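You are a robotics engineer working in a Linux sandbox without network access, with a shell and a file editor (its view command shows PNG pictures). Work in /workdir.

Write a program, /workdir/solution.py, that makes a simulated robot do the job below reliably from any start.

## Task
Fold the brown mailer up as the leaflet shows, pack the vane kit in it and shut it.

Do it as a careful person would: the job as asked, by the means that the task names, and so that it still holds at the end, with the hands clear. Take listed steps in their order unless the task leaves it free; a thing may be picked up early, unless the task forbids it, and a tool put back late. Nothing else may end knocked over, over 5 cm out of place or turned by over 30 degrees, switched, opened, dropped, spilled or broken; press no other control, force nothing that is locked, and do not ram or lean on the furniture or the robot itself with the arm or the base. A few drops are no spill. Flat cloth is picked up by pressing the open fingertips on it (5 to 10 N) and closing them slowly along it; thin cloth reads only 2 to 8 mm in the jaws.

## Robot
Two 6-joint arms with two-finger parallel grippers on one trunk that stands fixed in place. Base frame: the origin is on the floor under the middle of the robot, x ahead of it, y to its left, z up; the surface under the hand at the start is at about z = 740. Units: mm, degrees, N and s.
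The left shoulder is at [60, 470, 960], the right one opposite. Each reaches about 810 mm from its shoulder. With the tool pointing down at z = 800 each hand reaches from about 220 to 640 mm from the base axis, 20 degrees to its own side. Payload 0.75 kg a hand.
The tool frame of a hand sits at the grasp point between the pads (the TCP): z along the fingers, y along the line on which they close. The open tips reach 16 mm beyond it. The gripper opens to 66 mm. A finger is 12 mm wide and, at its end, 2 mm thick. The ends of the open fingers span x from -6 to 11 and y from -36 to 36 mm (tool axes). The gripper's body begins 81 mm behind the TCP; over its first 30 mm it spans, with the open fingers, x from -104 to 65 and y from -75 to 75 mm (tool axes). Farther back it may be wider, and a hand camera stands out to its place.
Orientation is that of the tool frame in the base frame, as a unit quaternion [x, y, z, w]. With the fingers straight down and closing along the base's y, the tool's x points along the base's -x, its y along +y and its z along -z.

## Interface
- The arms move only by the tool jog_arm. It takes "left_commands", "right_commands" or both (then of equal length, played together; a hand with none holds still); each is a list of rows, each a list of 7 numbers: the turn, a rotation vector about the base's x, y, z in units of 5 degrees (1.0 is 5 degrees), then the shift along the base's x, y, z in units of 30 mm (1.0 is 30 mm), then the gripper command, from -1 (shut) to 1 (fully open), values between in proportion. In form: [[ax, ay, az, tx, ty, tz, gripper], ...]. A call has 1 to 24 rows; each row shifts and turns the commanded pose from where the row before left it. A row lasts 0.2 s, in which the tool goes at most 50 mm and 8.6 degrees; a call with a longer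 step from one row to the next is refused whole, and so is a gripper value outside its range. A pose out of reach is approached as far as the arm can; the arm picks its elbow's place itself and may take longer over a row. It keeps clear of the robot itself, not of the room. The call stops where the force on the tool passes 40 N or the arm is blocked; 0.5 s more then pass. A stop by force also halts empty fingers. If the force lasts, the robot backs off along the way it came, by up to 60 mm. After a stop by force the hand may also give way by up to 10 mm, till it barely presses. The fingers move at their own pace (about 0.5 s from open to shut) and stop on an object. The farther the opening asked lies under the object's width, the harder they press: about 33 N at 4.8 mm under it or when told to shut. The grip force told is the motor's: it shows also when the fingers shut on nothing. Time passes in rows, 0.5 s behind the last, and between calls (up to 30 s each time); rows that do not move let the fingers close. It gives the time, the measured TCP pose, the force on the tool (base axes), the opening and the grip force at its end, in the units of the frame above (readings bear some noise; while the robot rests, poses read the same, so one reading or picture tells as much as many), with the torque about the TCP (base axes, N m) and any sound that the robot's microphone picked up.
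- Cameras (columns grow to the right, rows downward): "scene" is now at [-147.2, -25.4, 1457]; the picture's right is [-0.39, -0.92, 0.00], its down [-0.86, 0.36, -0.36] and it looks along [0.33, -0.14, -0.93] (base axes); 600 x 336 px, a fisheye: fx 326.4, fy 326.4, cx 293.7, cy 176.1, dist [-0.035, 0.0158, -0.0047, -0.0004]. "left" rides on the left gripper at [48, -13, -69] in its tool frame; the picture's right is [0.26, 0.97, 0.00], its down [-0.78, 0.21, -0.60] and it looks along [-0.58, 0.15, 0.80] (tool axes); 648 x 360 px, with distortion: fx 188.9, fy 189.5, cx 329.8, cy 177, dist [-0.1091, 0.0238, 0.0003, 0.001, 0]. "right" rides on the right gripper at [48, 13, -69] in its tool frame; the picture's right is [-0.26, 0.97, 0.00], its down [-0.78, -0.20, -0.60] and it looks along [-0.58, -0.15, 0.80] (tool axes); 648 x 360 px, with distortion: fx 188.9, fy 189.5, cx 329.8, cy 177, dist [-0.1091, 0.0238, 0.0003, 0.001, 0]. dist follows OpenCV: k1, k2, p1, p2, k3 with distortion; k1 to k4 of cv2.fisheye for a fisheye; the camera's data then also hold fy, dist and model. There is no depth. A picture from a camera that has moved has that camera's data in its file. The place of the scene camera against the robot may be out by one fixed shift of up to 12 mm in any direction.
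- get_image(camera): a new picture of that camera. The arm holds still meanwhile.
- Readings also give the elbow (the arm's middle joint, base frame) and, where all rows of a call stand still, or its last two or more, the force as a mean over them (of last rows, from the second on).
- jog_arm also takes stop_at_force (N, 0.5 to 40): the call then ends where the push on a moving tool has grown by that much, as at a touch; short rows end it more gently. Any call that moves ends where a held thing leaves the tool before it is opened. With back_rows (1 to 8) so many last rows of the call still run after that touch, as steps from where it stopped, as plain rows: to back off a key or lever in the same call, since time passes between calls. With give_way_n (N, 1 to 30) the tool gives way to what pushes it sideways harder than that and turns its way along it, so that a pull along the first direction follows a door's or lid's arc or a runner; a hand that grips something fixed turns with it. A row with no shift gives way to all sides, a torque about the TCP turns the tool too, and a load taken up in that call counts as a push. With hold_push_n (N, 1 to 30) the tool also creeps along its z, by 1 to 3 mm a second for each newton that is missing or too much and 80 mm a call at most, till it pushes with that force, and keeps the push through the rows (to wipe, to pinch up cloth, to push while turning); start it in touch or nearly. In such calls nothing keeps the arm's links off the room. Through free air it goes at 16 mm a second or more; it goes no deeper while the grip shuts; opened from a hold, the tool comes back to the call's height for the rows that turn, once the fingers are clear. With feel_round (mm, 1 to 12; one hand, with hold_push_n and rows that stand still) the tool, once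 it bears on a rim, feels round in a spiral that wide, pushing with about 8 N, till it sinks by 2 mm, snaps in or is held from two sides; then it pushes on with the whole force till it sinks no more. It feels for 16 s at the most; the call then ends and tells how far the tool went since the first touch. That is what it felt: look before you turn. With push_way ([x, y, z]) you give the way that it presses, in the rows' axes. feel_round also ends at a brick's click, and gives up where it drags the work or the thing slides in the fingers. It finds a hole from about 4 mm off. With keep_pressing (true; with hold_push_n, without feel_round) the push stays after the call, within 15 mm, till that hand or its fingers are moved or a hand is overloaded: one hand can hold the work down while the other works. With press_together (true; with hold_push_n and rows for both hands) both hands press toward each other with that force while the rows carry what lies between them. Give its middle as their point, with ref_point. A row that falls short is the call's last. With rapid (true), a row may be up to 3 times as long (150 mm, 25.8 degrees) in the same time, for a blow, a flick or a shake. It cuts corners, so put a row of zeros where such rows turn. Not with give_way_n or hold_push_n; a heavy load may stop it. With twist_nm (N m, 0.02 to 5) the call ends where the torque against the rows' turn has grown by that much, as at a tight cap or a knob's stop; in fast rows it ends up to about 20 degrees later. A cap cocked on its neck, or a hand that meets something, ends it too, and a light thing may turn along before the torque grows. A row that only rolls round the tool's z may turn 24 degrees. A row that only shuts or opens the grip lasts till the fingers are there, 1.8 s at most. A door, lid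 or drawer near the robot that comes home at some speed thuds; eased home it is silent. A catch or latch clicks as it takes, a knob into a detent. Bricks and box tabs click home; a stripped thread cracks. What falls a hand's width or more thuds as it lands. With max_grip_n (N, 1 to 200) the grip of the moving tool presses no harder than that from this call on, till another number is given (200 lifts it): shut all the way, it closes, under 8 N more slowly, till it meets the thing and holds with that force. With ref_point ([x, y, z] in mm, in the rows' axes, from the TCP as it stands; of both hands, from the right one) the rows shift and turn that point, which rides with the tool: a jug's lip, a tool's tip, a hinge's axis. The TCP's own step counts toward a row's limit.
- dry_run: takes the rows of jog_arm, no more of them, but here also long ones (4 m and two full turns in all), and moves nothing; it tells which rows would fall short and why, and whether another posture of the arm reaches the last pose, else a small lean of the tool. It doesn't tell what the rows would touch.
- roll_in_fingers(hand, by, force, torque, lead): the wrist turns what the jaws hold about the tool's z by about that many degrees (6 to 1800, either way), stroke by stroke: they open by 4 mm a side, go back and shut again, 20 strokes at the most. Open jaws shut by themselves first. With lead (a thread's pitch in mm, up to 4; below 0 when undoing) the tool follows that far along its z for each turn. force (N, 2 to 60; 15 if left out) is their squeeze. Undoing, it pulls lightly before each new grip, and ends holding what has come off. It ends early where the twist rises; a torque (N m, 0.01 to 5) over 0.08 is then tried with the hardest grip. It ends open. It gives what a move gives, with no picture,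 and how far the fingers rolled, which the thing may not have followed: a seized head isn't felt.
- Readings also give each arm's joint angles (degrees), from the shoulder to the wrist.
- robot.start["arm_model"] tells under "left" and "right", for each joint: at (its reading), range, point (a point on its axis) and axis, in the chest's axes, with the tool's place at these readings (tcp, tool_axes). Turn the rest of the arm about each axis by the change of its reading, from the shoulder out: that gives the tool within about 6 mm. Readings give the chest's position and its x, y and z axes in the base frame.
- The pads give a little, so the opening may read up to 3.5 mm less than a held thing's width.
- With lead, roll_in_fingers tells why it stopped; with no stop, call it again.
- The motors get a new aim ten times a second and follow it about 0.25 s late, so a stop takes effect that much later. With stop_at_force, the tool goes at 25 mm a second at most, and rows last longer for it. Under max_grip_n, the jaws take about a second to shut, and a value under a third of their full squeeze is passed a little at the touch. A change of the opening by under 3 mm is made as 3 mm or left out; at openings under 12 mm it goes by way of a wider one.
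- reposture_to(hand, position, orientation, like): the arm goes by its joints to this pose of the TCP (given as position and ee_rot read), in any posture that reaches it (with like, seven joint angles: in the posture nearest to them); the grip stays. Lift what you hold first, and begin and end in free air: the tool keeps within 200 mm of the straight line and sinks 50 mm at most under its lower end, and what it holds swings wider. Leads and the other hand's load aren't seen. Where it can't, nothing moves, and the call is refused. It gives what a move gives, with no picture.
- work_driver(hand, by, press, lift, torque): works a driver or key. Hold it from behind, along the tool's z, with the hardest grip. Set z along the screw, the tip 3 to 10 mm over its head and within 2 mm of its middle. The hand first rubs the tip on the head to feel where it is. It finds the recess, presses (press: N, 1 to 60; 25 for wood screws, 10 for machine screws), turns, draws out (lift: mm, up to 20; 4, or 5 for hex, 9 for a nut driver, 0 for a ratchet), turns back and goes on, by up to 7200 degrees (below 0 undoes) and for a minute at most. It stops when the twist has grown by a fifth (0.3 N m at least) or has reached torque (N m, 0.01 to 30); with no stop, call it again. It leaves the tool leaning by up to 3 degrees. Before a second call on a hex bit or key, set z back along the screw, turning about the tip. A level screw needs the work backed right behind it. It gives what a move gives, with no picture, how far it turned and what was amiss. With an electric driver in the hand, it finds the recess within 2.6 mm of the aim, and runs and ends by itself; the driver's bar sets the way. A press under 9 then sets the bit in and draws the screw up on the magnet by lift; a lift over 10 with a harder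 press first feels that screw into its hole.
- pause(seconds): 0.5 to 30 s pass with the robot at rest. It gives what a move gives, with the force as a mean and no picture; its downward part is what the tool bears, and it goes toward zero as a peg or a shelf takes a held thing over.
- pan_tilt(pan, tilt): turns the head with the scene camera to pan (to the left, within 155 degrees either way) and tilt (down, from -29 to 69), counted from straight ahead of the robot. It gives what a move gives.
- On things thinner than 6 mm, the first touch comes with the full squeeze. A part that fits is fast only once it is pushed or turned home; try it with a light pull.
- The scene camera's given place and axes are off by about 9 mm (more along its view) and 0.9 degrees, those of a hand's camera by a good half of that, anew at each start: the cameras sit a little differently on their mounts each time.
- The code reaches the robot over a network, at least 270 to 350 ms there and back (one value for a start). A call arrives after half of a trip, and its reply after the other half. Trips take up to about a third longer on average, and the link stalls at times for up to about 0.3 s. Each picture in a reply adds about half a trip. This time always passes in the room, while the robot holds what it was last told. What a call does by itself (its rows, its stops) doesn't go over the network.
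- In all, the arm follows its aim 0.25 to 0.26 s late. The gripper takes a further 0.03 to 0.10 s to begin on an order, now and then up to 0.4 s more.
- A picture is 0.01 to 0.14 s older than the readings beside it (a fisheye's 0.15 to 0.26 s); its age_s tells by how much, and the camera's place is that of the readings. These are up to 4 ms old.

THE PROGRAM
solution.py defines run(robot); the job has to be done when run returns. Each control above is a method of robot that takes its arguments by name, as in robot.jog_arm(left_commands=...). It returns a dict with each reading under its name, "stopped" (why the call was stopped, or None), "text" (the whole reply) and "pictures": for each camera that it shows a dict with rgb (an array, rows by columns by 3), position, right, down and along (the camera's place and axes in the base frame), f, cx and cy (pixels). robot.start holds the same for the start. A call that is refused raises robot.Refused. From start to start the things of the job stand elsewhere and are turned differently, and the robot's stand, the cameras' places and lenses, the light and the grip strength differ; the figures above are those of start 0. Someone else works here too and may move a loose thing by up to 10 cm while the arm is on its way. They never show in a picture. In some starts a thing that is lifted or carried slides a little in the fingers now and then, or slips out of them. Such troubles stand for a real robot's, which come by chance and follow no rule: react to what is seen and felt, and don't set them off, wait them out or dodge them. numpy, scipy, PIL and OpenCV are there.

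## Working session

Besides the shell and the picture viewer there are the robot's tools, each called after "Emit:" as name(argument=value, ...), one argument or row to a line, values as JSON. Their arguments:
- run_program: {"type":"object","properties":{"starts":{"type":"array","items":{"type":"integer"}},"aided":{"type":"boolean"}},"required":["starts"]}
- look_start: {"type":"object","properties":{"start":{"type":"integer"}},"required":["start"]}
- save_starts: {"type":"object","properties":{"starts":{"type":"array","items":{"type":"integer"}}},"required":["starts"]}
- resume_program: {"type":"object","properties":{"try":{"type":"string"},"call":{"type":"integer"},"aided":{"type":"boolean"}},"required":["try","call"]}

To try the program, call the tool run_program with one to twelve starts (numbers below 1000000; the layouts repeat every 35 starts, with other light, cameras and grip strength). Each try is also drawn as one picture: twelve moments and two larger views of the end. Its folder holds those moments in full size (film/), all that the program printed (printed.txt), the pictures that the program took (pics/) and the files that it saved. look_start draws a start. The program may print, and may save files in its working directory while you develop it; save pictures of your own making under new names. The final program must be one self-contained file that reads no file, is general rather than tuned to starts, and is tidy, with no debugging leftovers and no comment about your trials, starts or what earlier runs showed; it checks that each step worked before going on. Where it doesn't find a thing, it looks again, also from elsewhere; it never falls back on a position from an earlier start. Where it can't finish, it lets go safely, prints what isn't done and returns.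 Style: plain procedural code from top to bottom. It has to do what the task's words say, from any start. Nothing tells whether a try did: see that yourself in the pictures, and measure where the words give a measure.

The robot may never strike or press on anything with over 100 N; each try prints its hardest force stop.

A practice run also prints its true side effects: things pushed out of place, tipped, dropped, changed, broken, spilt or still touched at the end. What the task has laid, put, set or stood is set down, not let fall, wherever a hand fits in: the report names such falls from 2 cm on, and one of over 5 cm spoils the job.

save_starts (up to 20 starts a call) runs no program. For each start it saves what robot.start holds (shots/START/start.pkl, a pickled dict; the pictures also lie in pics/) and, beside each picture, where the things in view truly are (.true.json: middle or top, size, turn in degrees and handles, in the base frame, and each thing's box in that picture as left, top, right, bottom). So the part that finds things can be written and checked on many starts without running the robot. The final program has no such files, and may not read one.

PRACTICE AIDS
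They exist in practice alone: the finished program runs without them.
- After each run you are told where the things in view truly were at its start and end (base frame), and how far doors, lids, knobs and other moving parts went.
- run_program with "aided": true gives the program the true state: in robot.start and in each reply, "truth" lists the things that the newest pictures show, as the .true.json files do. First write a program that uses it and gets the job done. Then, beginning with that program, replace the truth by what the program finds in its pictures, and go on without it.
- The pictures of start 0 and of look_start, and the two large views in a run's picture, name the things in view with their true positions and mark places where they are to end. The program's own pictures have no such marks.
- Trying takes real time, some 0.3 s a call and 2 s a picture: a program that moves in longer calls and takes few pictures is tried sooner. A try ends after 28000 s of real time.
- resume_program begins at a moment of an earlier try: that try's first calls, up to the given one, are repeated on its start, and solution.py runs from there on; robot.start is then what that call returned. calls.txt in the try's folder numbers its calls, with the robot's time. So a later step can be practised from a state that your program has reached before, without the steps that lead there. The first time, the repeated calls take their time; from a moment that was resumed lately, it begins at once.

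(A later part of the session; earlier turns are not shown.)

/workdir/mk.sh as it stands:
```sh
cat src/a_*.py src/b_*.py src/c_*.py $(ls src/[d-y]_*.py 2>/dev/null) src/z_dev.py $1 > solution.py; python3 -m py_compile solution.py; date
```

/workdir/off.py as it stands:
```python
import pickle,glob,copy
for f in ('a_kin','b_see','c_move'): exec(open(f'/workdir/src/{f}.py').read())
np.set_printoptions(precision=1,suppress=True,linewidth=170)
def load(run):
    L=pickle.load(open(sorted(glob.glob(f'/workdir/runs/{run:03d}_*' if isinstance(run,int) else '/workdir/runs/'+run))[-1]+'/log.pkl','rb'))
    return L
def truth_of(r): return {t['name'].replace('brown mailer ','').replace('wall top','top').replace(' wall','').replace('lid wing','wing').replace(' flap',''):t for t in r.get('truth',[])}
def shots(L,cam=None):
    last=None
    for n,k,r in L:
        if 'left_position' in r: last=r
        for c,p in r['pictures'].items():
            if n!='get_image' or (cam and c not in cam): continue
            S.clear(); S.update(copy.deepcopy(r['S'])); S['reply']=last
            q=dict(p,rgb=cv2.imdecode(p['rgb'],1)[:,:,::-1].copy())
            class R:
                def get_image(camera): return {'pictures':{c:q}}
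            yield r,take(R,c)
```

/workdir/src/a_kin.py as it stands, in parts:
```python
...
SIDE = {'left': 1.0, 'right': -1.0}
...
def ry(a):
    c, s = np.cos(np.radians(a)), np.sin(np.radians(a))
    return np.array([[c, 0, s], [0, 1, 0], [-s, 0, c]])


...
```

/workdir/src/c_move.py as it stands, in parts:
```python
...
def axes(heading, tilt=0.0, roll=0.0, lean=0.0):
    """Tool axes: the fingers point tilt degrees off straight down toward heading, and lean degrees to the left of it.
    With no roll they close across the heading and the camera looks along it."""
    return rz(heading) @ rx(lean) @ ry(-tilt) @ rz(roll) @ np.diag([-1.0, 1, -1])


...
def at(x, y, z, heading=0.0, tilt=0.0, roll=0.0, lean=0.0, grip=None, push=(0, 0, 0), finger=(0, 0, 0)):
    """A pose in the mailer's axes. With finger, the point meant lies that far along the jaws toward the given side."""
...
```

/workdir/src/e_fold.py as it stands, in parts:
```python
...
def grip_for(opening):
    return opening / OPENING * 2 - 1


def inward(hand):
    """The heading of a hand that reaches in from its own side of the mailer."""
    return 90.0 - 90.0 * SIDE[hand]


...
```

```bash
cd /workdir && cat src/h_pack.py src/i_lid.py src/z_dev.py; for f in e14.py e18.py e19.py e20.py e21.py e22.py fake.py; do echo "=== $f"; cat $f; done
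```

```text
# ---------------------------------------------------------------- the kit

def seat_tabs(robot, hand):
    """Presses on a side wall's top, which drives its tabs into the slots."""
    s = -SIDE[hand]
    top = at(s * 83.5, -4, 57, inward(hand), 4, 0, -16 * s, grip=-1.0)
    travel(robot, then=[top], **{hand: shifted(top, [-25, 0, 50])})
    press(robot, 24, **{hand: top})
    say(robot, 'pressed', [f'{hand} top', f'{hand} inner'], hand=hand)
    S['reply'] = robot.pause(seconds=4)
    say(robot, 'pressed', [f'{hand} top', f'{hand} inner'], hand=hand)
    lift_off(robot, hand, 40, 0)
    say(robot, 'off', [f'{hand} top', f'{hand} inner'], hand=hand)


def steady(robot, hand):
    """Bears on the outer edge of a side wall's top, which keeps the mailer still and leaves its inside free."""
    def top():
        return at(-SIDE[hand] * 87, -5, 59, inward(hand), 36, grip=grip_for(50))

    travel(robot, then=[top()], **{hand: shifted(backed(top(), 40), 20 * UP)})
    may_have_moved(2, 1)
    print(track(take(robot, hand)), S['x'][PLACE])
    move(robot, hand, [shifted(top(), 12 * UP)], step=13)
    settle(robot, hand, 1.2)
    press(robot, 13, **{hand: top()})
    say(robot, 'steady', [f'{hand} top'], hand=hand)


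def kit_pose(kit, height, grip=1.0):
    """The right hand over the kit, closing across its width."""
    heading = 90 + wrap(kit[2] - 90, 180)
    return Pose(np.r_[kit[:2], TABLE + height], axes(heading, 15), grip)


def pick_kit(robot):
    kit = look_for_kit(robot)
    travel(robot, then=[kit_pose(kit, 10), packing(4, 15)], right=kit_pose(kit, 90))
    kit = find_kit(take(robot, 'right'))
    print(kit, robot.truth.get('vane kit'))
    move(robot, 'right', [kit_pose(kit, 45)])
    settle(robot, 'right', 1.5)
    move(robot, 'right', [kit_pose(kit, 10)], step=13)
    settle(robot, 'right')
    move(robot, 'right', [kit_pose(kit, 10, -1.0)], rest=1, max_grip_n=15)
    say(robot, f"kit {S['reply']['right_gripper_width']}", hand='right')
    move(robot, 'right', [kit_pose(kit, 100, -1.0)], step=15)


def packing(y, z, grip=None, lean=5):
    return at(8, y, z, 180, 15, 0, -lean, grip=grip)


def pack_kit(robot):
    pick_kit(robot)
    over = packing(-25, 100, -1.0)
    travel(robot, then=[over, packing(4, 15)], right=shifted(over, [0, -200, 0]))
    move(robot, 'right', [over])
    say(robot, f"over {S['reply']['right_gripper_width']}", ['lid', 'back'], hand='right')
    take(robot, 'right')
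    move(robot, 'right', [packing(-20, 78), packing(3, 72)], step=13)
    settle(robot, 'right')
    say(robot, 'above', ['lid', 'back'], hand='right')
    move(robot, 'right', [packing(3, 15), packing(3, 15)._replace(push=-3 * UP)], step=8)
    say(robot, f"down {robot.truth.get('vane kit')}", ['lid', 'back'], hand='right')
    move(robot, 'right', [packing(3, 15, grip_for(56))], rest=1, max_grip_n=200)
    move(robot, 'right', [packing(3, 40), packing(-3, 62), packing(-25, 85)], step=12)
    say(robot, f"out {robot.truth.get('vane kit')}", ['lid', 'back'], hand='right')


# ---------------------------------------------------------------- the lid

def fold_wing(robot, hand):
    """The other hand holds the lid from above meanwhile."""
    holder = OTHER[hand]

    def astride(opening, rise=0):
        return at(SIDE[holder] * (12 - rise / 2), 52.5, 143 + rise, inward(holder), 20 + rise / 4, grip=grip_for(opening))

    travel(robot, then=[astride(0)], **{holder: astride(44, 80)})
    may_have_moved(2, 1)
    print(track(take(robot, holder)), S['x'][PLACE], angle('back'), angle('lid'))
    move(robot, holder, [astride(44, 75), astride(36)], step=15)
    settle(robot, holder)
    move(robot, holder, [astride(0)], rest=2)
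    move(robot, holder, [astride(0)._replace(push=-5 * UP)], step=6)
    say(robot, f"lid held {S['reply'][holder + '_gripper_width']}", ['back', 'lid', 'tuck'], hand=holder)
    fold_flap(robot, hand, 'wing', 0)
    move(robot, holder, [astride(0), astride(30)], rest=1)
    move(robot, holder, [astride(30, 80)], step=15)
    may_have_moved(3, 2)


# lid and tuck flap; the fingertip's radius on the flap and its distance from it; the hand's lean and tilt
SHUT = ((0, 0, 30, 22, 45, -12, 0), (0, 0, 30, 8, 45, -12, 0), (20, 2, 30, 7, 40, -10, 0), (45, 2, 32, 5, 25, -5, 0),
        (70, 2, 34, 3, 10, 0, 0), (88, 4, 34, 2, 3, 3, 1), (88, 25, 34, 3, 0, 10, 3), (86, 45, 34, 3.5, 0, 17, 4),
        (84, 60, 34, 4, 0, 22, 4), (81, 71, 34, 4.5, 0, 25, 4), (76, 81, 34, 4.5, 0, 27, 4), (69, 90, 34, 4.5, 0, 28, 4),
        (61, 99, 34, 5, 0, 28, 4), (56, 108, 34, 5, 0, 28, 3), (63, 107, 33, 5, 0, 28, 3), (70, 102, 32, 5, 0, 28, 3))


def shut_way():
    """A fingertip on the tuck flap lowers the lid, bends the flap over the front wall's edge and leads it in behind it."""
    origin, frame = mailer_pose()
    way = []
    for lid, tuck, radius, off, lean, tilt, push in SHUT:
        turns = np.radians(np.cumsum([90 + lid, tuck, -90]))
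        ways = np.array([0 * turns, np.cos(turns), np.sin(turns)])
        place = [lean / 3, 53, 54.25] + ways @ [101.6, radius, off]
        way.append(Pose(origin + frame @ place, frame @ ry(lean) @ axes(90, tilt), -1.0, -push * frame @ ways[:, 2]))
    return way


def shut_lid(robot):
    W = ['front', 'lid', 'tuck']
    way = shut_way()
    travel(robot, then=way, right=shifted(way[0], [0, -150, 20]))
    print(track(take(robot, 'right')), S['x'][PLACE], angle('back'), angle('lid'))
    way = shut_way()
    move(robot, 'right', [shifted(way[0], [0, -100, 20]), way[0]])
    for part in [way[1:6]] + [[p] for p in way[6:]]:
        move(robot, 'right', part, step=7)
        say(robot, '', W, hand='right')
    move(robot, 'right', [backed(way[-1], 30)._replace(push=np.zeros(3)), at(15, -50, 110, 90, 10), at(15, -25, 100, 90, 5)], step=12)
    say(robot, 'free', W, hand='right')
    take(robot, 'right')
    move(robot, 'right', [at(15, -25, 85, 90, 5), at(15, -30, 66, 90, 5)], step=8)
    say(robot, '', W, hand='right')
    press(robot, 12, right=at(15, -30, 55, 90, 5))
    say(robot, 'pressed', W, hand='right')
    S['reply'] = robot.pause(seconds=8)
    lift_off(robot, 'right', 40, 0)
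    say(robot, 'free', W, hand='right')
    for name, value in (('lid', 88), ('tuck', 90)):
        expect(name, value, 4)

import pickle, copy, glob
class Log:
    def __init__(s,robot):
        s.r=robot; s.start=robot.start; s.Refused=robot.Refused; s.log=[('start',{},s.strip(robot.start))]; s.tag=''; s.n=0; s.truth={}; s.note(robot.start)
    def note(s,r):
        if 'truth' in r: s.truth=s.truth|{t['name'].replace('brown mailer ','').replace('wall top','top').replace(' wall','').replace('lid wing','wing').replace(' flap',''):t for t in r['truth']}
    def strip(s,r):
        d={k:v for k,v in r.items() if k!='pictures'}
        d['pictures']={c:{k:(v if k!='rgb' else cv2.imencode('.png',v[:,:,::-1])[1]) for k,v in p.items()} for c,p in r.get('pictures',{}).items()}
        return d
    def __getattr__(s,n):
        def f(**k):
            st=copy.deepcopy({a:b for a,b in S.items() if a!='reply'})
            if s.log: s.log[-1][2]['after']=st
            r=getattr(s.r,n)(**k); d=s.strip(r); d['tag']=s.tag; s.n+=1; d['n']=s.n; d['S']=st; s.log.append((n,k,d)); s.note(r)
            if r.get('stopped'): print(f'[{s.n}] STOP',r['stopped'][:90])
            for l in r.get('text','').splitlines():
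                if re.search('click|thud|sound|hear|crack',l): print(f'[{s.n}] SOUND',l)
            return r
        return f
    def save(s):
        s.log[-1][2]['after']=copy.deepcopy({a:b for a,b in S.items() if a!='reply'})
        pickle.dump(s.log,open('log.pkl','wb'))
np.set_printoptions(precision=1,suppress=True,linewidth=170)
def resume(robot,run,call):
    L=pickle.load(open(sorted(glob.glob(f'/workdir/runs/{run:03d}_*' if isinstance(run,int) else '/workdir/runs/'+run))[-1]+'/log.pkl','rb'))
    i=[j for j,e in enumerate(L) if e[2].get('n')==call][0]
    S['lying']='base'; S.update(L[i][2]['after']); S.update({k:v for k,v in L[i][2]['S'].items() if k in ('aim','goal','lead','grip','push','sent')}); S['reply']=[e[2] for e in L[:i+1] if 'left_position' in e[2]][-1]
    robot.log=[e for e in L[:i+1]]; robot.n=call
    for e in robot.log: e[2]['pictures']={}
def local(hand):
    o,R=mailer_pose(); return R.T@(tip_pose(hand)[0]-o)
def say(robot,msg='',names=(),hand=None):
    T=robot.truth; m=T.get('brown mailer')
    s=f'[{robot.n}] {msg} '+' '.join(f"{''.join(w[0] for w in n.split()) if ' ' in n else n}={T[n]['now']:.0f}" for n in names if n in T)
    if m: s+=" M%.0f,%.0f,%.0f,%.0f"%(*m['centre'][:2],m['yaw'],m['tilt'])
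    if hand: s+=f" tip{local(hand)} lag{mailer_pose()[1].T@(tip_pose(hand)[0]-goal_pose(hand)[0])} F{S['reply'][hand+'_ft_force']}"
    print(s)
def run(robot):
    robot=Log(robot)
    try: main(robot)
    except Trouble as e: print('TROUBLE',e)
    finally: robot.save()
def cheat(robot):
    for n in CREASES:
        if n in robot.truth: expect(n,robot.truth[n]['now'],1.0)
=== e14.py
WIDTH=2.5
EARS=[f'{h} {w} ear' for h in HANDS for w in ('front','back')]
def look(robot,names):
    go_home(robot); take(robot,'scene'); cheat(robot); survey(robot); say(robot,f"{S['x'][PLACE]} "+' '.join(f'{angle(n):.0f}' for n in names),names)
def main(robot):
    resume(robot,"050_start9",130); W=S['watch']=['front','back']
    for attempt in range(3):
        if pry_front(robot,0.3*attempt) or not robot.n: break
    else: return
    go_home(robot,'right')
    carry(robot,'left',SECOND_PLACE); print(track(take(robot,'scene'))); say(robot,f"carried {S['x'][PLACE]}",W,hand='left')
    tip_base(robot)
    carry(robot,'left',WORK_PLACE); print(track(take(robot,'scene'))); say(robot,f"carried {S['x'][PLACE]} {angle('back')}",W,hand='left')
    overbend(robot,'left','front',146,60,8)
    look(robot,['front','back','lid'])
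    if angle('back')<25: return
    S['watch']=['back','right back ear','right wing','lid']
    grasp_wall(robot,'right','back',76); overbend(robot,'right','back',147,76,8)
    look(robot,['front','back','lid'])
    hold(robot,'left')
    fold_ear(robot,'right','back',0); fold_ear(robot,'right','front',0)
    let_go(robot,'left'); look(robot,['front','back']+EARS)
    hold(robot,'right')
    fold_ear(robot,'left','back',1); fold_ear(robot,'left','front',1)
    let_go(robot,'right'); look(robot,['front','back']+EARS)
=== e18.py
def main(robot):
    start_state(robot); S['x'][PLACE]=WORK_PLACE
    go_home(robot); survey(robot); calibrate(robot); go_home(robot)
    clear_table(robot); square_up(robot,FIRST_PLACE); calibrate(robot); go_home(robot); survey(robot)
    say(robot,f"ready {S['x'][PLACE]}")
    rng=np.random.default_rng(int(abs(robot.start['left_position'][0])*10))
    combos=[(G,d,dr) for G in (5,7.5,10) for d in (-0.6,0,0.6) for dr in (0,4)]; rng.shuffle(combos)
    out=[]
    for G,deeper,drag in combos:
        if np.abs(S['x'][PLACE]-FIRST_PLACE).max()>18:
            go_home(robot); square_up(robot,FIRST_PLACE)
        travel(robot, then=[pry_pose(0), pry_pose(30)], right=shifted(pry_pose(0, grip=1.0), 50 * UP))
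        may_have_moved(4, 2); track(take(robot,'right')); f0=robot.truth['front']['now']
        move(robot,'right',[shifted(pry_pose(-7), 15 * UP)]); settle(robot,'right')
        lowest = []
        for tip, rise in ((-7, 5.3), (3, 0)):
            touch = shifted(pry_pose(tip), rise * UP)
            move(robot, 'right', [shifted(touch, 3 * UP), touch, touch._replace(push=-5 * UP)], step=5)
            now = tip_pose('right'); lowest.append(now.place[2] - abs(now.axes[2, 1]) * OPENING / 2)
        level = -2.1 - deeper - np.degrees((lowest[1] - lowest[0] - CARD) / OPENING)
        move(robot, 'right', [pry_pose(level, 5), pry_pose(level, 15)], step=3)
        def rel():
            m=robot.truth['brown mailer']; p=tip_pose('right'); R=rz(m['yaw']); w=S['reply']['right_gripper_width']
            t=R.T@(p.place-[*m['centre'][:2],TABLE]); a=R.T@p.axes[:,1]; a*=np.sign(a[1])
            return f"{w:.1f}/{robot.truth['front']['now']:.1f}/{np.degrees(-a[2]):.1f}"
        s=f"G{G} d{deeper} dr{drag} f0={f0} lv{level:.1f} {rel()} T{mailer_pose()[1][:,0]@S['reply']['right_torque']:.2f} F{S['reply']['right_ft_force'][2]:.0f}"
        move(robot, 'right', [pry_pose(level, 15, grip_for(53))], rest=1, max_grip_n=G); s+=' | '+rel()+f" g{S['reply']['right_gripper_force']}"
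        for tips in ([level+0.3],[level+1.5,level+3],[level+5,level+7]):
            move(robot, 'right', [pry_pose(t, 15, opening=61, drag=drag) for t in tips], step=6); s+=' | '+rel()
        print(s)
        move(robot,'right',[pry_pose(level+4,3,1.0,64),shifted(pry_pose(0),10*UP)],rest=1,max_grip_n=200)
        if robot.truth['front']['now']>0.6:
            p=shifted(pry_pose(0),mailer_pose()[1]@[0,10,0])
            move(robot,'right',[shifted(p,10*UP),p,p._replace(push=-10*UP)],step=8); S['reply']=robot.pause(seconds=6); move(robot,'right',[shifted(p,15*UP)])
=== e19.py
WIDTH=2.5
FAKE={'front':88,'back':85,'front ear':93,'back ear':93}
SIDES=[f'{h} {w}' for h in HANDS for w in ('outer','top','inner')]
def look(robot,names):
    go_home(robot); take(robot,'scene'); cheat(robot); survey(robot); say(robot,f"{S['x'][PLACE]} ",names)
def main(robot):
    resume(robot,"055_start9",280)
    look(robot,['front','back','left back ear','right back ear'])
    hold(robot,'right')
    roll_side(robot,'left')
    let_go(robot,'right'); look(robot,['front','back']+SIDES)
    if angle('left inner')<70: return
    hold(robot,'left')
    roll_side(robot,'right')
    let_go(robot,'left'); look(robot,['front','back']+SIDES)
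=== e20.py
WIDTH=2.5
FAKE={'front':90,'back':86,'front ear':90,'back ear':90,'outer':90,'top':80,'inner':100}
SIDES=[f'{h} {w}' for h in HANDS for w in ('outer','top','inner')]
def look(robot,names):
    go_home(robot); take(robot,'scene'); cheat(robot); survey(robot); say(robot,f"{S['x'][PLACE]} ",names)
def main(robot):
    resume(robot,"059_start9",354)
    look(robot,['front','back']+SIDES)
    if angle('left outer')<80: return
    for h in HANDS: seat_tabs(robot,h); go_home(robot,h)
    look(robot,['front','back']+SIDES)
    steady(robot,'left')
    pack_kit(robot)
    lift_off(robot,'left'); look(robot,['front','back','lid']+SIDES)
=== e21.py
WIDTH=2.5
FAKE={'front':90,'back':89,'front ear':90,'back ear':90,'outer':90,'top':86,'inner':94}
W=['front','back','lid','tuck','left wing','right wing']
def look(robot,names):
    go_home(robot); take(robot,'scene'); cheat(robot); survey(robot); say(robot,f"{S['x'][PLACE]} ",names)
def main(robot):
    resume(robot,"060_start9",403)
    look(robot,W)
    fold_wing(robot,'right'); go_home(robot)
    fold_wing(robot,'left'); look(robot,W)
    steady(robot,'left',22)
    shut_lid(robot)
    lift_off(robot,'left'); look(robot,W)
    robot.pause(seconds=20); look(robot,W)
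=== e22.py
WIDTH=2.5
FAKE={'front':90,'back':89,'front ear':90,'back ear':90,'outer':90,'top':86,'inner':94,'wing':92}
W=['front','back','lid','tuck','left wing','right wing']
def look(robot,names):
    go_home(robot); take(robot,'scene'); cheat(robot); survey(robot); say(robot,f"{S['x'][PLACE]} ",names)
def main(robot):
    resume(robot,"061_start9",441)
    look(robot,W)
    steady(robot,'left')
    shut_lid(robot)
    lift_off(robot,'left'); look(robot,W)
    robot.pause(seconds=20); look(robot,W)
=== fake.py
"""python3 fake.py eN.py [x0]: plays main() on a perfect robot, and lists the tightest spots between say() marks."""
import sys,glob
from clear import *
import clear
G=clear.__dict__
for f in sorted(glob.glob('/workdir/src/[d-y]_*.py')): exec(open(f).read(),G)
exec(open(sys.argv[1]).read(),G)
globals().update({k:v for k,v in G.items() if k not in globals()})
worst={}
def note(k,v,what=''):
    if v<worst.get(k,(1e9,))[0]: worst[k]=(v,what)
def inspect(moving):
    C={h:cloud(goal_pose(h),S['grip'][h]) for h in HANDS}
    M=mailer_cloud(dict(zip(CREASES,S['x'][ANGLES])),4.)
    M={n:v for n,v in M.items() if v[:,2].max()>746}
    g=gaps({k:v[::2] for k,v in C['left'].items()},C['right'],40) if np.linalg.norm(goal_pose('left').place-goal_pose('right').place)<350 else []
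    if g: note('hands',g[0][0],g[0][1]+'/'+g[0][2])
    for h in moving:
        q=S['goal'][h]; p,_=forward(h,q)
        note(h[0]+'.joint',min(175-abs(q[3]),175-abs(q[5]),126-q[4],q[4]+105,3*(70-q[1]),2*(q[2]-2)),str(q.round().astype(int)))
        note(h[0]+'.sing',abs(q[4])*1.5)
        for k,v in C[h].items():
            note(h[0]+'.chest',chest(v)+15,k)
            if k not in('tip','finger'): note(h[0]+'.table',v[:,2].min()-742+5,k)
        g=gaps({k:v[::2] for k,v in C[h].items() if k not in('tip','finger')},M,20)
        if g: note(h[0]+'.box',g[0][0]+5,g[0][1]+'/'+g[0][2])
def go(robot,left=None,right=None,step=25.,rest=0,**o):
    paths={h:[goal_pose(h)]+list(p) for h,p in zip(HANDS,(left,right)) if p}
    for i in range(1,max(len(p) for p in paths.values())):
        legs={h:(p[min(i,len(p))-1],p[min(i,len(p)-1)]) for h,p in paths.items()}
        n=1+int(max(max(np.linalg.norm(b.place-a.place)/20,np.linalg.norm(rotvec(b.axes@a.axes.T))/8) for a,b in legs.values()))
        for t in np.arange(1,n+1)/n:
            for h,(a,b) in legs.items():
                want=between(a,b,t); S['goal'][h]=joints_for(h,want,S['goal'][h]); S['push'][h]=b.push
                if np.linalg.norm(goal_pose(h).place-want.place)>1: note(h[0]+'.reach',-1)
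                if b.grip is not None: S['grip'][h]=b.grip if a.grip is None else a.grip+(b.grip-a.grip)*t
            inspect(paths)
    S['reply']=dict(S['reply'])
    for h in paths: S['reply'][h+'_gripper_force']=0; S['reply'][h+'_ft_force']=-S['push'][h]*1.8; S['reply'][h+'_gripper_width']=max(33*(1+S['grip'][h]),G.get('WIDTH',0))
def reposture(robot,hand,q):
    a=S['goal'][hand].copy(); print('   reposture',hand,q.round())
    for t in np.linspace(0,1,12): S['goal'][hand]=a+(q-a)*t; inspect([hand])
    worst.pop(hand[0]+'.sing',None)
def say(robot,msg='',names=(),hand=None):
    s=' '.join(f'{k}={v:.0f}{w and ":"+w}' for k,(v,w) in worst.items() if v<(35 if k=='hands' else 20))
    if s: print(f'{msg[:20]:20s}',s)
    worst.clear()
def resume(robot,run,call,**ang):
    for h in HANDS: S['goal'][h]=joints_for(h,home(h))
    S['x'][PLACE]=eval(sys.argv[2]) if len(sys.argv)>2 else WORK_PLACE
    for k,v in G.get('FAKE',{}).items():
        for c in CREASES:
            if c==k or c.endswith(' '+k) and k not in('front','back'): expect(c,v,1)
nop=lambda *a,**k: 1.0
class R:
    truth={}; n=0
    def __getattr__(s,n): return lambda **k: S['reply']
G.update(look_for_kit=lambda r:np.array([476,-335,-155.]),find_kit=lambda *a:np.array([476,-335,-155.]),find_mount=nop,go=go,reposture=reposture,say=say,resume=resume,take=nop,track=nop,survey=nop,cheat=nop,insist=nop,settle=nop,square_up=nop,measure=nop,joints=lambda h:S['goal'][h],print=lambda *a:0)
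G['main'](R()); say(None,'end')
```

```bash
cd /workdir && cat clear.py tr.py ov.py; ls runs | tail -8; ls runs/061_start9 runs/061_start9/film; tail -50 runs/061_start9/printed.txt
```

```text
for f in ('a_kin','b_see','c_move'): exec(open(f'/workdir/src/{f}.py').read())
from scipy.spatial import cKDTree
import pickle
np.set_printoptions(precision=0,suppress=True,linewidth=170)
def boot():
    class R: start=pickle.load(open('/workdir/shots/9/start.pkl','rb'))
    globals()['reposture']=lambda r,h,q: rest_where_it_is(h)
    start_state(R); S['x'][PLACE]=[320,0,-90]
def loft(a,b,step=4.):
    # a,b: (x0,x1,y0,y1,z)
    a,b=np.array(a,float),np.array(b,float); P=[]
    n=int(abs(a[4]-b[4])/step)+2
    for i,t in enumerate(np.linspace(0,1,n)):
        x0,x1,y0,y1,z=a+(b-a)*t
        X,Y=np.meshgrid(np.linspace(x0,x1,int(abs(x1-x0)/step)+2),np.linspace(y0,y1,int(abs(y1-y0)/step)+2))
        m=np.ones(X.shape,bool)
        if 0<i<n-1: m[1:-1,1:-1]=False
        P.append(np.c_[X[m],Y[m],np.full(m.sum(),z)])
    return np.concatenate(P)
def box(x0,x1,y0,y1,z0,z1,step=6): return loft((x0,x1,y0,y1,z0),(x0,x1,y0,y1,z1),step)
BODY={'rail':box(-35,35,-75,75,-81,-115),'motor':box(-30,30,-35,35,-115,-215),'cam':box(35,66,-28,28,-66,-105),'d405':box(-104,-35,-23,23,-95,-150)}
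_c={}
def parts(w):
    w=round(w)
    if w not in _c:
        h=w/2; f=np.r_[loft((-1.8,8.4,h,h+2,16),(-23,21,h+4,h+28,-48),3),loft((-23,21,h+4,h+28,-48),(-30,30,h,h+30,-81))]
        f=np.r_[f,f*[1,-1,1]]
        _c[w]=dict(tip=f[f[:,2]>-5],finger=f[f[:,2]<=-5],**BODY)
    return _c[w]
def cloud(pose,grip):
    w=33*(1+grip); return {k:(v-TIP)@pose.axes.T+pose.place for k,v in parts(w).items()}
def mailer_cloud(ang,step=3.):
    a=np.zeros(16)
    for k,v in ang.items():
        for i,c in enumerate(CREASES):
            if c==k or c.endswith(' '+k) and k not in('front','back'): a[i]=v
    fr=panel_frames(a,S['lying']); o,M=mailer_pose(); out={}
    for n,(_,_,_,ol) in PANELS.items():
        if n not in _c:
            ol=np.array(ol,np.float32); lo,hi=ol.min(0),ol.max(0)
            G=np.stack(np.meshgrid(np.linspace(lo[0],hi[0],int((hi[0]-lo[0])/step)+2),np.linspace(lo[1],hi[1],int((hi[1]-lo[1])/step)+2)),-1).reshape(-1,2)
            _c[n]=np.array([[*g,1.35] for g in G if cv2.pointPolygonTest(ol,(float(g[0]),float(g[1])),True)>-0.5])
        R,t=fr[n]; out[n]=(_c[n]@R.T+t)@M.T+o
    return out
def gaps(A,B,lim=10):
    r=[]
    for n,b in B.items():
        T=cKDTree(b)
        for k,a in A.items():
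            d=T.query(a,distance_upper_bound=lim)[0].min()
            if d<lim: r.append((round(d),k,n))
    return sorted(r)
def chest(v): return (v[:,0]-np.clip(195-(v[:,2]-850)*0.3,165,195)).min()
def okq(hand,pose):
    q=joints_for(hand,pose); p,_=forward(hand,q)
    return not(np.linalg.norm(p+pose.axes@TIP-pose.place)>1 or q[1]>64 or q[2]<20 or abs(q[3])>160 or abs(q[5])>160 or q[4]<12 or q[4]>120)
def search(hand,cands,grip,angs,others=(),top=6,skip=()):
    T=cKDTree(np.concatenate([v for a in angs for n,v in mailer_cloud(a).items() if n not in skip and v[:,2].max()>748]+[v for o in others for v in cloud(*o).values()]))
    r=[]
    for c in cands:
        pose=at(*c)
        if not okq(hand,pose): continue
        C=cloud(pose,grip); v=np.concatenate([x[::3] for k,x in C.items() if k!='tip'])
        r.append((round(min(T.query(np.r_[v,C['tip'][::3]],distance_upper_bound=30)[0].min(),chest(v)-5,v[:,2].min()-735,30)),c))
    r.sort(key=lambda t:-t[0])
    for d,c in r[:top]: print(d,c,joints_for(hand,at(*c)))
def check(tag,hand,pose,grip,angs=(),other=None,lim=8):
    q=joints_for(hand,pose); C=cloud(pose,grip); s=''
    p,_=forward(hand,q)
    if np.linalg.norm(p+pose.axes@TIP-pose.place)>1 or q[1]>68 or q[2]<8 or abs(q[3])>165 or abs(q[5])>165 or q[4]<12 or q[4]>120: s+=' JOINTS!'
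    for k,v in C.items():
        if k!='tip' and v[:,2].min()<745: s+=f' {k}-table {v[:,2].min()-740:.0f}'
        if chest(v)<8: s+=f' {k}-chest{chest(v):.0f}'
    for a in ([angs] if isinstance(angs,dict) else angs):
        s+=' '+' '.join(f'{k}/{n}:{d}' for d,k,n in gaps({k:v for k,v in C.items() if k!='tip'},mailer_cloud(a),lim)[:4])
    if other: s+=' | '+' '.join(f'{k}/{n}:{d}' for d,k,n in gaps(C,cloud(*other),20)[:3])
    print(tag,q,s)
def draw(items,ang,out=None):
    o,M=mailer_pose(); views=[]
    for ax in ((0,1,2,1),(0,2,1,-1),(1,2,0,1)):
        im=np.full((400,500,3),255,np.uint8); P=[];Cc=[]
        for v in mailer_cloud(ang).values(): P.append(v);Cc+=[(190,140,80)]*len(v)
        for i,(pose,grip) in enumerate(items):
            for k,v in cloud(pose,grip).items(): P.append(v);Cc+=[[(40,40,40),(40,40,160)][i%2] if k not in('cam','d405') else (0,150,0)]*len(v)
        P=(np.concatenate(P)-o)@M
        for j in np.argsort(P[:,ax[2]]*ax[3]):
            u,v=int(250+P[j,ax[0]]),int((250 if ax[1]==1 else 350)-P[j,ax[1]])
            if 0<=u<499 and 0<=v<399: im[v:v+2,u:u+2]=Cc[j]
        views.append(im)
    return np.hstack(views)
boot()
import pickle,sys,glob
L=pickle.load(open(glob.glob(f'/workdir/runs/{int(sys.argv[1]):03d}_*')[0]+'/log.pkl','rb'))
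a,b=int(sys.argv[2]),int(sys.argv[3]); names=sys.argv[4].split(',')
for n,k,d in L:
    if a<=d.get('n',0)<=b and 'truth' in d:
        T={t['name'].replace('brown mailer ','').replace('wall top','top').replace(' wall','').replace('lid wing','wing').replace(' flap',''):t for t in d['truth']}
        print(d['n'],n,d.get('time_s'),{x:T[x]['now'] for x in names if x in T},d.get('left_gripper_width'),d.get('right_gripper_width'),d.get('left_ft_force'),d.get('right_ft_force'),[l for l in d['text'].splitlines() if 'sound' in l or 'click' in l])
import sys
from off import *
L=load(int(sys.argv[1])); ns=[int(a) for a in sys.argv[2].split(',')]; ims=[]
for r,pic in shots(L):
    if r['n'] in ns:
        im=cv2.imdecode(r['pictures'][pic['name']]['rgb'],1); k=2 if len(ns)<3 else 1
        im=cv2.resize(im,None,fx=k,fy=k,interpolation=cv2.INTER_CUBIC)
        for x,col in ((S['x'],(0,0,255)),(r['after']['x'],(0,200,0))):
            for u in silhouette(pic,x)[2]: cv2.circle(im,tuple(np.round((u+.5)*k-.5).astype(int).tolist()),k-1,col,-1)
        M=np.zeros((360*k,648*k,3),np.uint8); M[:im.shape[0],:im.shape[1]]=im; ims.append(M)
if len(ims)>2:
    ims+=[ims[0]*0]*(len(ims)%2); ims=[np.hstack(ims[i:i+2]) for i in range(0,len(ims),2)]
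cv2.imwrite('v/m.png',np.vstack(ims))
054_start3
055_start9
056_start9
057_start9
058_start9
059_start9
060_start9
061_start9
runs/061_start9:
calls.txt
film
film.png
log.pkl
pics
printed.txt
solution.py

runs/061_start9/film:
00_707s.png
01_745s.png
02_798s.png
03_801s.png
04_802s.png
05_875s.png
06_875s.png
07_937s.png
08_937s.png
09_940s.png
10_945s.png
11_946s.png
[407] [389.4  -0.3 -87.2]  front=89 back=89 lid=-2 tuck=0 lw=-1 rw=-1 M388,-1,-87,0
0.9285714285714286 [392.3   1.1 -87.3] 89.32668447667302 -1.56268209813258
[412] lid held 1.8 back=90 lid=1 tuck=0 M388,-1,-87,0 tip[ 11.5  52.3 140.8] lag[-0.5 -0.2 -2.2] F[-2.3, 2.8, 6.2]
0.8269230769230769 [390.3   0.8 -87.5] -1.6309062588968462 -1.2179675960684848
[416] 39.9 lid=-0 rw=91 M387,-1,-87,0 tip[ 84.1  47.1 100.8] lag[  4.    1.6 -11.2] F[5.7, -0.4, -3.1]
[417] 3.5 lid=1 rw=172 M388,3,-87,1 tip[ 65.   55.5 110.4] lag[ 6.5  4.1 -1.6] F[-5.3, -10.7, 2.1]
[419] done lid=-0 rw=92 M388,3,-87,0 tip[132.1  44.6 132.2] lag[-1.  -0.9 -8. ] F[3.5, 1.6, -2.5]
0.9351351351351351 [388.5   2.4 -88.2] 89.68090054390824 -1.3813231723807935
[428] lid held 1.8 back=90 lid=1 tuck=0 M388,3,-87,0 tip[-13.5  53.  142.3] lag[-1.5  0.5 -0.7] F[-0.9, -0.6, 7.4]
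0.7686567164179104 [386.7   3.4 -87.8] -1.2504725454568046 -0.9619179263513693
[432] 39.9 lid=1 lw=86 M388,3,-87,0 tip[-82.8  48.7 109.1] lag[-2.7  3.2 -2.9] F[4.8, 0.6, -3.3]
[433] 3.5 lid=1 lw=172 M389,-1,-87,1 tip[-62.2  55.6 113. ] lag[-3.7  4.2  1. ] F[-7.8, 11.8, 3.4]
[435] done lid=0 lw=92 M389,-1,-87,0 tip[-132.1   47.1  141.1] lag[1.  1.6 0.9] F[3.7, -1.6, -2.8]
[441] [389.9  -0.5 -87.2]  front=90 back=90 lid=0 tuck=0 lw=92 rw=92 M389,-1,-87,0
0.943089430894309 [388.8  -0.8 -87.8]
[446] steady  M389,-1,-87,0 tip[-82.7   0.3  56.9] lag[ 2.8  0.3 -0.6] F[-1.9, -0.2, 21.5]
0.9590443686006825 [390.2  -0.2 -87.5] 89.63376698011456 0.3031166385422878
[450]  front=90 back=91 lid=46 tuck=2 lw=92 rw=92 M389,-1,-87,0 tip[ 10.2 -41.1 143.6] lag[ 1.9  1.  -3.6] F[6.0, 4.2, 0.8]
[451]  front=90 back=91 lid=86 tuck=2 lw=92 rw=92 M389,-1,-87,0 tip[ -0.6 -79.7  59.3] lag[-1.6  1.6  1.9] F[-2.3, -5.6, 1.6]
[452]  front=91 back=90 lid=88 tuck=16 lw=92 rw=92 M389,-1,-87,0 tip[ -0.5 -78.3  50. ] lag[-0.5 -6.3  1.6] F[-1.8, 1.8, 3.8]
[453]  front=91 back=91 lid=87 tuck=5 lw=92 rw=92 M389,-1,-87,0 tip[ -1.9 -63.7  60.2] lag[-1.9 -4.4 -4.1] F[0.2, 3.1, -1.6]
[454]  front=91 back=91 lid=81 tuck=4 lw=92 rw=92 M389,-1,-87,0 tip[ -2.2 -53.1  73.3] lag[-2.2 -1.6 -2.7] F[-0.4, 2.0, -2.0]
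[455]  front=91 back=91 lid=78 tuck=4 lw=92 rw=92 M389,-1,-87,0 tip[ -1.2 -46.5  78.1] lag[-1.2 -2.4 -4.1] F[-0.2, -0.1, -1.6]
[456]  front=91 back=91 lid=81 tuck=4 lw=92 rw=92 M389,-1,-87,0 tip[ -0.4 -47.7  71.6] lag[-0.4 -0.5  0.3] F[0.4, 1.3, 1.9]
[457]  front=91 back=91 lid=86 tuck=4 lw=92 rw=92 M389,-1,-87,0 tip[  0.3 -51.9  61.1] lag[ 0.3 -0.3  1.2] F[1.8, 1.1, 2.7]
[458] free front=91 back=91 lid=61 tuck=3 lw=92 rw=92 M389,-1,-87,0 tip[ 12.5 -26.2 100. ] lag[-2.5 -1.2  0. ] F[-3.6, -5.8, 0.0]
[460]  front=91 back=91 lid=82 tuck=3 lw=92 rw=92 M389,-1,-87,0 tip[ 14.9 -31.1  65.7] lag[-0.1 -1.1 -0.3] F[0.9, 0.2, 3.6]
[462] pressed front=90 back=91 lid=88 tuck=1 lw=92 rw=92 M389,-1,-87,0 tip[ 15.  -32.1  56.5] lag[-0.  -2.1  1.5] F[-1.7, -4.4, 13.0]
[465] free front=90 back=91 lid=68 tuck=1 lw=92 rw=92 M389,-1,-87,0 tip[ 13.1 -34.1  90.1] lag[-1.9 -0.7 -4.8] F[1.4, -0.6, -2.5]
TROUBLE the mailer is not to be seen
```

View /workdir/start0/pics/000_scene.png

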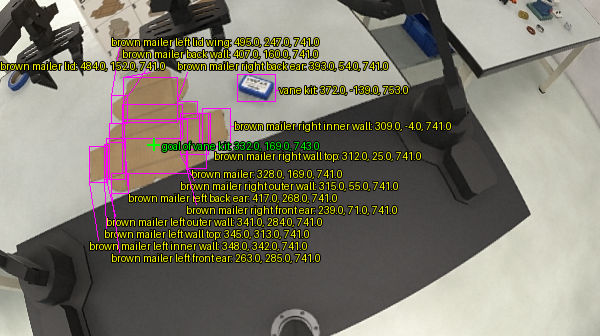

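View /workdir/runs/061_start9/film.png

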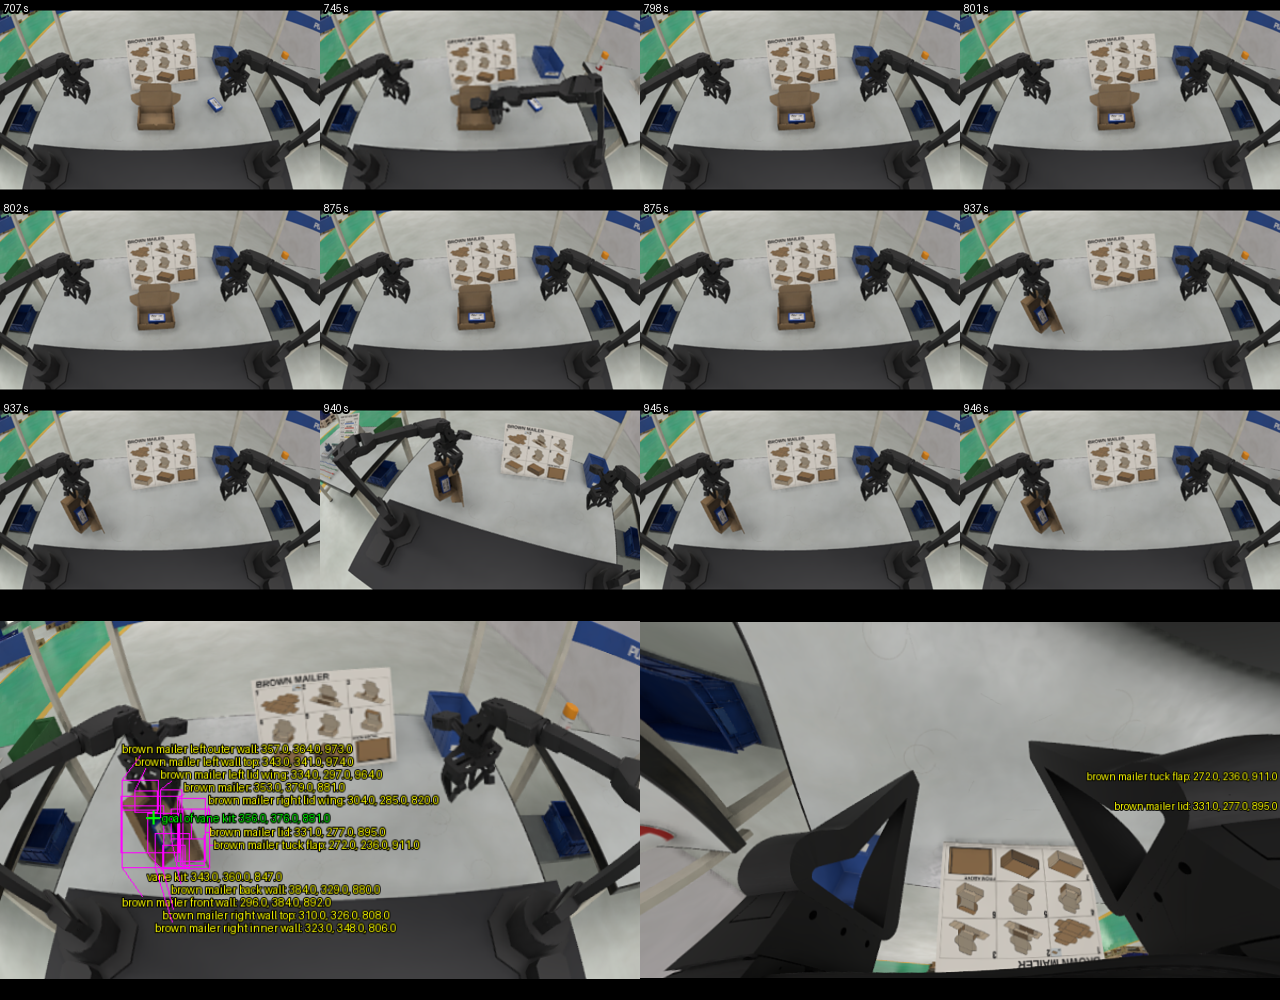

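```bash
cd /workdir && python3 fake.py e22.py "[389,-1,-87]"; ls runs/061_start9/pics; cat shots/9/*true.json | head -c 3000
```

```text
                     hands=14:d405/rail
                     hands=34:d405/rail
free                 hands=6:d405/rail
                     hands=6:d405/rail r.box=7:d405/tuck
pressed              hands=14:d405/rail r.box=6:d405/tuck
free                 hands=6:d405/rail r.box=7:d405/tuck
[389.  -1. -87.]     hands=6:d405/rail
468_scene.json
468_scene.png
471_scene.json
471_scene.png
472_scene.json
472_scene.png
474_left.json
474_left.png
479_right.json
479_right.png
490_right.json
490_right.png
496_left.json
496_left.png
506_scene.json
506_scene.png
507_scene.json
507_scene.png
509_left.json
509_left.png
514_right.json
514_right.png
525_right.json
525_right.png
537_scene.json
537_scene.png
538_scene.json
538_scene.png
540_scene.json
540_scene.png
542_scene.json
542_scene.png
544_scene.json
544_scene.pngcat: 'shots/9/*true.json': No such file or directory
```

```bash
cd /workdir && python3 - <<'E'
s=open('src/i_lid.py').read()
s=s.replace("frame @ ry(lean) @ axes(90, tilt)","frame @ ry(max(lean, 16)) @ axes(90, tilt)")
s=s.replace("place = [lean / 3, 53, 54.25]","place = [4 + lean / 3, 53, 54.25]")
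s=s.replace("at(15, -50, 110, 90, 10), at(15, -25, 100, 90, 5)","at(20, -50, 110, 90, 10, 0, 16), at(20, -25, 100, 90, 5, 0, 16)")
s=s.replace("[at(15, -25, 85, 90, 5), at(15, -30, 66, 90, 5)]","[at(20, -25, 85, 90, 5, 0, 16), at(20, -30, 66, 90, 5, 0, 16)]")
s=s.replace("right=at(15, -30, 55, 90, 5))","right=at(20, -30, 55, 90, 5, 0, 16))")
open('src/i_lid.py','w').write(s)
s=open('src/h_pack.py').read()
s=s.replace("at(-SIDE[hand] * 87, -5, 59, inward(hand), 36, grip=grip_for(50))","at(-SIDE[hand] * 87.5, -5, 59, inward(hand), 38, grip=grip_for(56))")
open('src/h_pack.py','w').write(s)
E
python3 fake.py e22.py "[389,-1,-87]"; sh mk.sh e22.py
```

```text
free                 r.box=16:d405/tuck
                     r.box=6:d405/tuck
pressed              r.box=5:d405/tuck
free                 r.box=6:d405/tuck
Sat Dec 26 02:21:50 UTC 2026
```

Emit:
resume_program(
  try="061_start9",
  call=441,
  aided=true,
)

```text
start 9: the program ran to its end; ended at 973 s after 45 calls; force stops 0; side effects: none; picture: runs/062_start9/film.png
truly, at the start (base frame, mm): brown mailer middle [349.0, 27.0, 741.0], turned -67.0 degrees; vane kit middle [481.0, -197.0, 753.0], turned -141.0 degrees; brown mailer inside top [352.0, 29.0, 743.0], turned -67.0 degrees; brown mailer right front ear middle [319.0, -102.0, 741.0], turned to -0.0 degrees (shut 90.0, open 0.0); brown mailer left outer wall middle [304.0, 133.0, 741.0], turned to -0.0 degrees (shut 90.0, open 0.0); brown mailer left wall top middle [292.0, 160.0, 741.0], turned to 0.0 degrees (shut 90.0, open 0.0); brown mailer left back ear middle [378.0, 156.0, 741.0], turned to 0.0 degrees (shut 90.0, open 0.0); brown mailer left inner wall middle [281.0, 187.0, 741.0], turned to 0.0 degrees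 (shut 90.0, open 0.0); brown mailer right wall top middle [405.0, -106.0, 741.0], turned to 0.0 degrees (shut 90.0, open 0.0); brown mailer right inner wall middle [416.0, -133.0, 741.0], turned to 0.0 degrees (shut 90.0, open 0.0); brown mailer right outer wall middle [393.0, -79.0, 741.0], turned to -0.0 degrees (shut 90.0, open 0.0); brown mailer left front ear middle [235.0, 96.0, 741.0], turned to -0.0 degrees (shut 90.0, open 0.0); brown mailer back wall middle [422.0, 58.0, 741.0], turned to -0.0 degrees (shut 90.0, open 0.0); brown mailer front wall middle [276.0, -4.0, 741.0], turned to 0.0 degrees (shut 90.0, open 0.0); brown mailer left lid wing middle [456.0, 177.0, 741.0], turned to 0.0 degrees (shut 90.0, open 0.0); brown mailer right back ear middle [462.0, -42.0, 741.0], turned to 0.0 degrees (shut 90.0, open 0.0)
truly, at the end (base frame, mm): brown mailer middle [402.0, 0.0, 741.0], turned -82.0 degrees; vane kit middle [407.0, -5.0, 756.0], turned -85.0 degrees; brown mailer inside top [406.0, 1.0, 743.0], turned -82.0 degrees; brown mailer left lid wing middle [389.0, 76.0, 808.0], turned to 91.5 degrees (shut 90.0, open 0.0); brown mailer left wall top middle [390.0, 85.0, 795.0], turned to 85.1 degrees (shut 90.0, open 0.0); brown mailer right lid wing middle [411.0, -75.0, 808.0], turned to 91.9 degrees (shut 90.0, open 0.0); brown mailer right wall top middle [414.0, -84.0, 795.0], turned to 85.7 degrees (shut 90.0, open 0.0); brown mailer left outer wall middle [389.0, 88.0, 768.0], turned to 89.5 degrees (shut 90.0, open 0.0); brown mailer right front ear middle [385.0, -88.0, 766.0], turned to 89.5 degrees (shut 90.0, open 0.0); brown mailer right inner wall middle [414.0, -80.0, 769.0], turned to 93.5 degrees (shut 90.0, open 0.0); brown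 mailer tuck flap middle [349.0, -7.0, 861.0], turned to 15.0 degrees (shut 90.0, open 0.0); brown mailer lid middle [412.0, 2.0, 824.0], turned to 54.0 degrees (shut 90.0, open 0.0); brown mailer front wall middle [350.0, -7.0, 768.0], turned to 90.5 degrees (shut 90.0, open 0.0); brown mailer back wall middle [453.0, 8.0, 768.0], turned to 91.0 degrees (shut 90.0, open 0.0)
truly, parts that move: brown mailer right front ear turns from 90 (shut) to 0 (open) degrees: -0 at the start, -0 to 89.5 on the way, 89.5 at the end; brown mailer left outer wall turns from 90 (shut) to 0 (open) degrees: -0 at the start, -0 to 90.5 on the way, 89.5 at the end; brown mailer left wall top turns from 90 (shut) to 0 (open) degrees: 0 at the start, 0 to 85.2 on the way, 85.1 at the end; brown mailer left back ear turns from 90 (shut) to 0 (open) degrees: 0 at the start, 0 to 0 on the way, 0 at the end; brown mailer left inner wall turns from 90 (shut) to 0 (open) degrees: 0 at the start, 0 to 94.1 on the way, 94.1 at the end; brown mailer right wall top turns from 90 (shut) to 0 (open) degrees: 0 at the start, 0 to 85.7 on the way, 85.7 at the end; brown mailer right inner wall turns from 90 (shut) to 0 (open) degrees: 0 at the start, 0 to 93.5 on the way, 93.5 at the end; brown mailer right outer wall turns from 90 (shut) to 0 (open) degrees: -0 at the start, -0 to 89.5 on the way, 89.5 at the end
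[445] [388.9  -0.7 -87.3]  front=90 back=90 lid=0 tuck=0 lw=92 rw=92 M389,-1,-87,0
0.9580152671755725 [389.5  -1.9 -87.3]
[452] steady lt=85 M389,-1,-87,0 tip[-88.4  -5.9  56.8] lag[-0.9 -0.9 -2.2] F[-1.0, 0.5, 13.4]
0.922360248447205 [390.   -0.8 -87.3] 89.91059595771297 0.1309618079462337
[457]  front=90 lid=86 tuck=2 M389,-1,-87,0 tip[  4.7 -81.3  59.5] lag[-0.3  1.3  0.9] F[1.1, -0.1, 3.4]
[458]  front=90 lid=87 tuck=24 M389,-1,-87,0 tip[  4.5 -79.8  47.4] lag[0.5 1.2 0.1] F[-0.2, 0.1, 9.2]
[459]  front=92 lid=87 tuck=39 M389,-1,-87,0 tip[  4.5 -76.6  41.6] lag[ 0.5 -0.3 -0. ] F[-3.2, -2.0, 7.4]
[460]  front=92 lid=87 tuck=40 M395,0,-85,0 tip[  5.  -70.9  41. ] lag[1.  0.4 1.3] F[-6.0, -4.5, 7.8]
[461]  front=92 lid=87 tuck=39 M398,1,-84,0 tip[  5.7 -66.9  41.2] lag[ 1.7  0.4 -1. ] F[-5.9, -1.1, 4.8]
[462]  front=92 lid=87 tuck=35 M400,1,-83,0 tip[  5.1 -64.1  43.8] lag[ 1.1 -1.1 -5.5] F[-4.1, 0.3, 1.3]
[463]  front=91 lid=88 tuck=27 M402,1,-82,0 tip[  7.  -59.7  48.3] lag[  3.   -1.5 -12.2] F[-3.3, -0.8, -0.8]
[464]  front=91 lid=85 tuck=22 M402,1,-82,0 tip[  8.2 -51.6  59.9] lag[  4.2   0.6 -13.3] F[-1.4, -0.7, -1.7]
[465]  front=91 lid=83 tuck=21 M402,1,-82,0 tip[  6.9 -46.   66.5] lag[  2.9  -0.5 -13.3] F[-1.5, 0.0, -2.2]
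[466]  front=91 lid=83 tuck=21 M402,1,-82,0 tip[  6.4 -44.4  66.9] lag[ 2.4  3.7 -1.9] F[-0.3, 0.1, 1.7]
[467]  front=91 lid=84 tuck=20 M402,1,-82,0 tip[  4.8 -46.   62. ] lag[0.8 5.9 4. ] F[1.4, 0.3, 3.1]
[468] free front=91 lid=64 tuck=19 M402,1,-82,0 tip[ 17.4 -26.6 100.6] lag[-2.6 -1.6  0.6] F[-3.3, -4.2, 1.2]
[470]  front=91 lid=82 tuck=19 M402,1,-82,0 tip[ 18.4 -30.9  68.3] lag[-1.6 -0.9  2.3] F[0.9, 0.3, 2.4]
[472] pressed front=90 lid=88 tuck=14 M402,1,-82,0 tip[ 17.3 -31.4  57.9] lag[-2.7 -1.4  2.9] F[-1.9, -2.6, 13.5]
[475] free front=90 lid=74 tuck=14 M402,1,-82,0 tip[ 31.2 -35.1  82.1] lag[  0.2  -1.6 -11.2] F[3.0, 4.7, -1.0]
[481] [400.3   1.4 -81.8]  front=90 back=91 lid=54 tuck=15 lw=92 rw=92 M402,0,-82,0
[486] [401.9   1.7 -81.6]  front=90 back=91 lid=54 tuck=15 lw=92 rw=92 M402,0,-82,0
```

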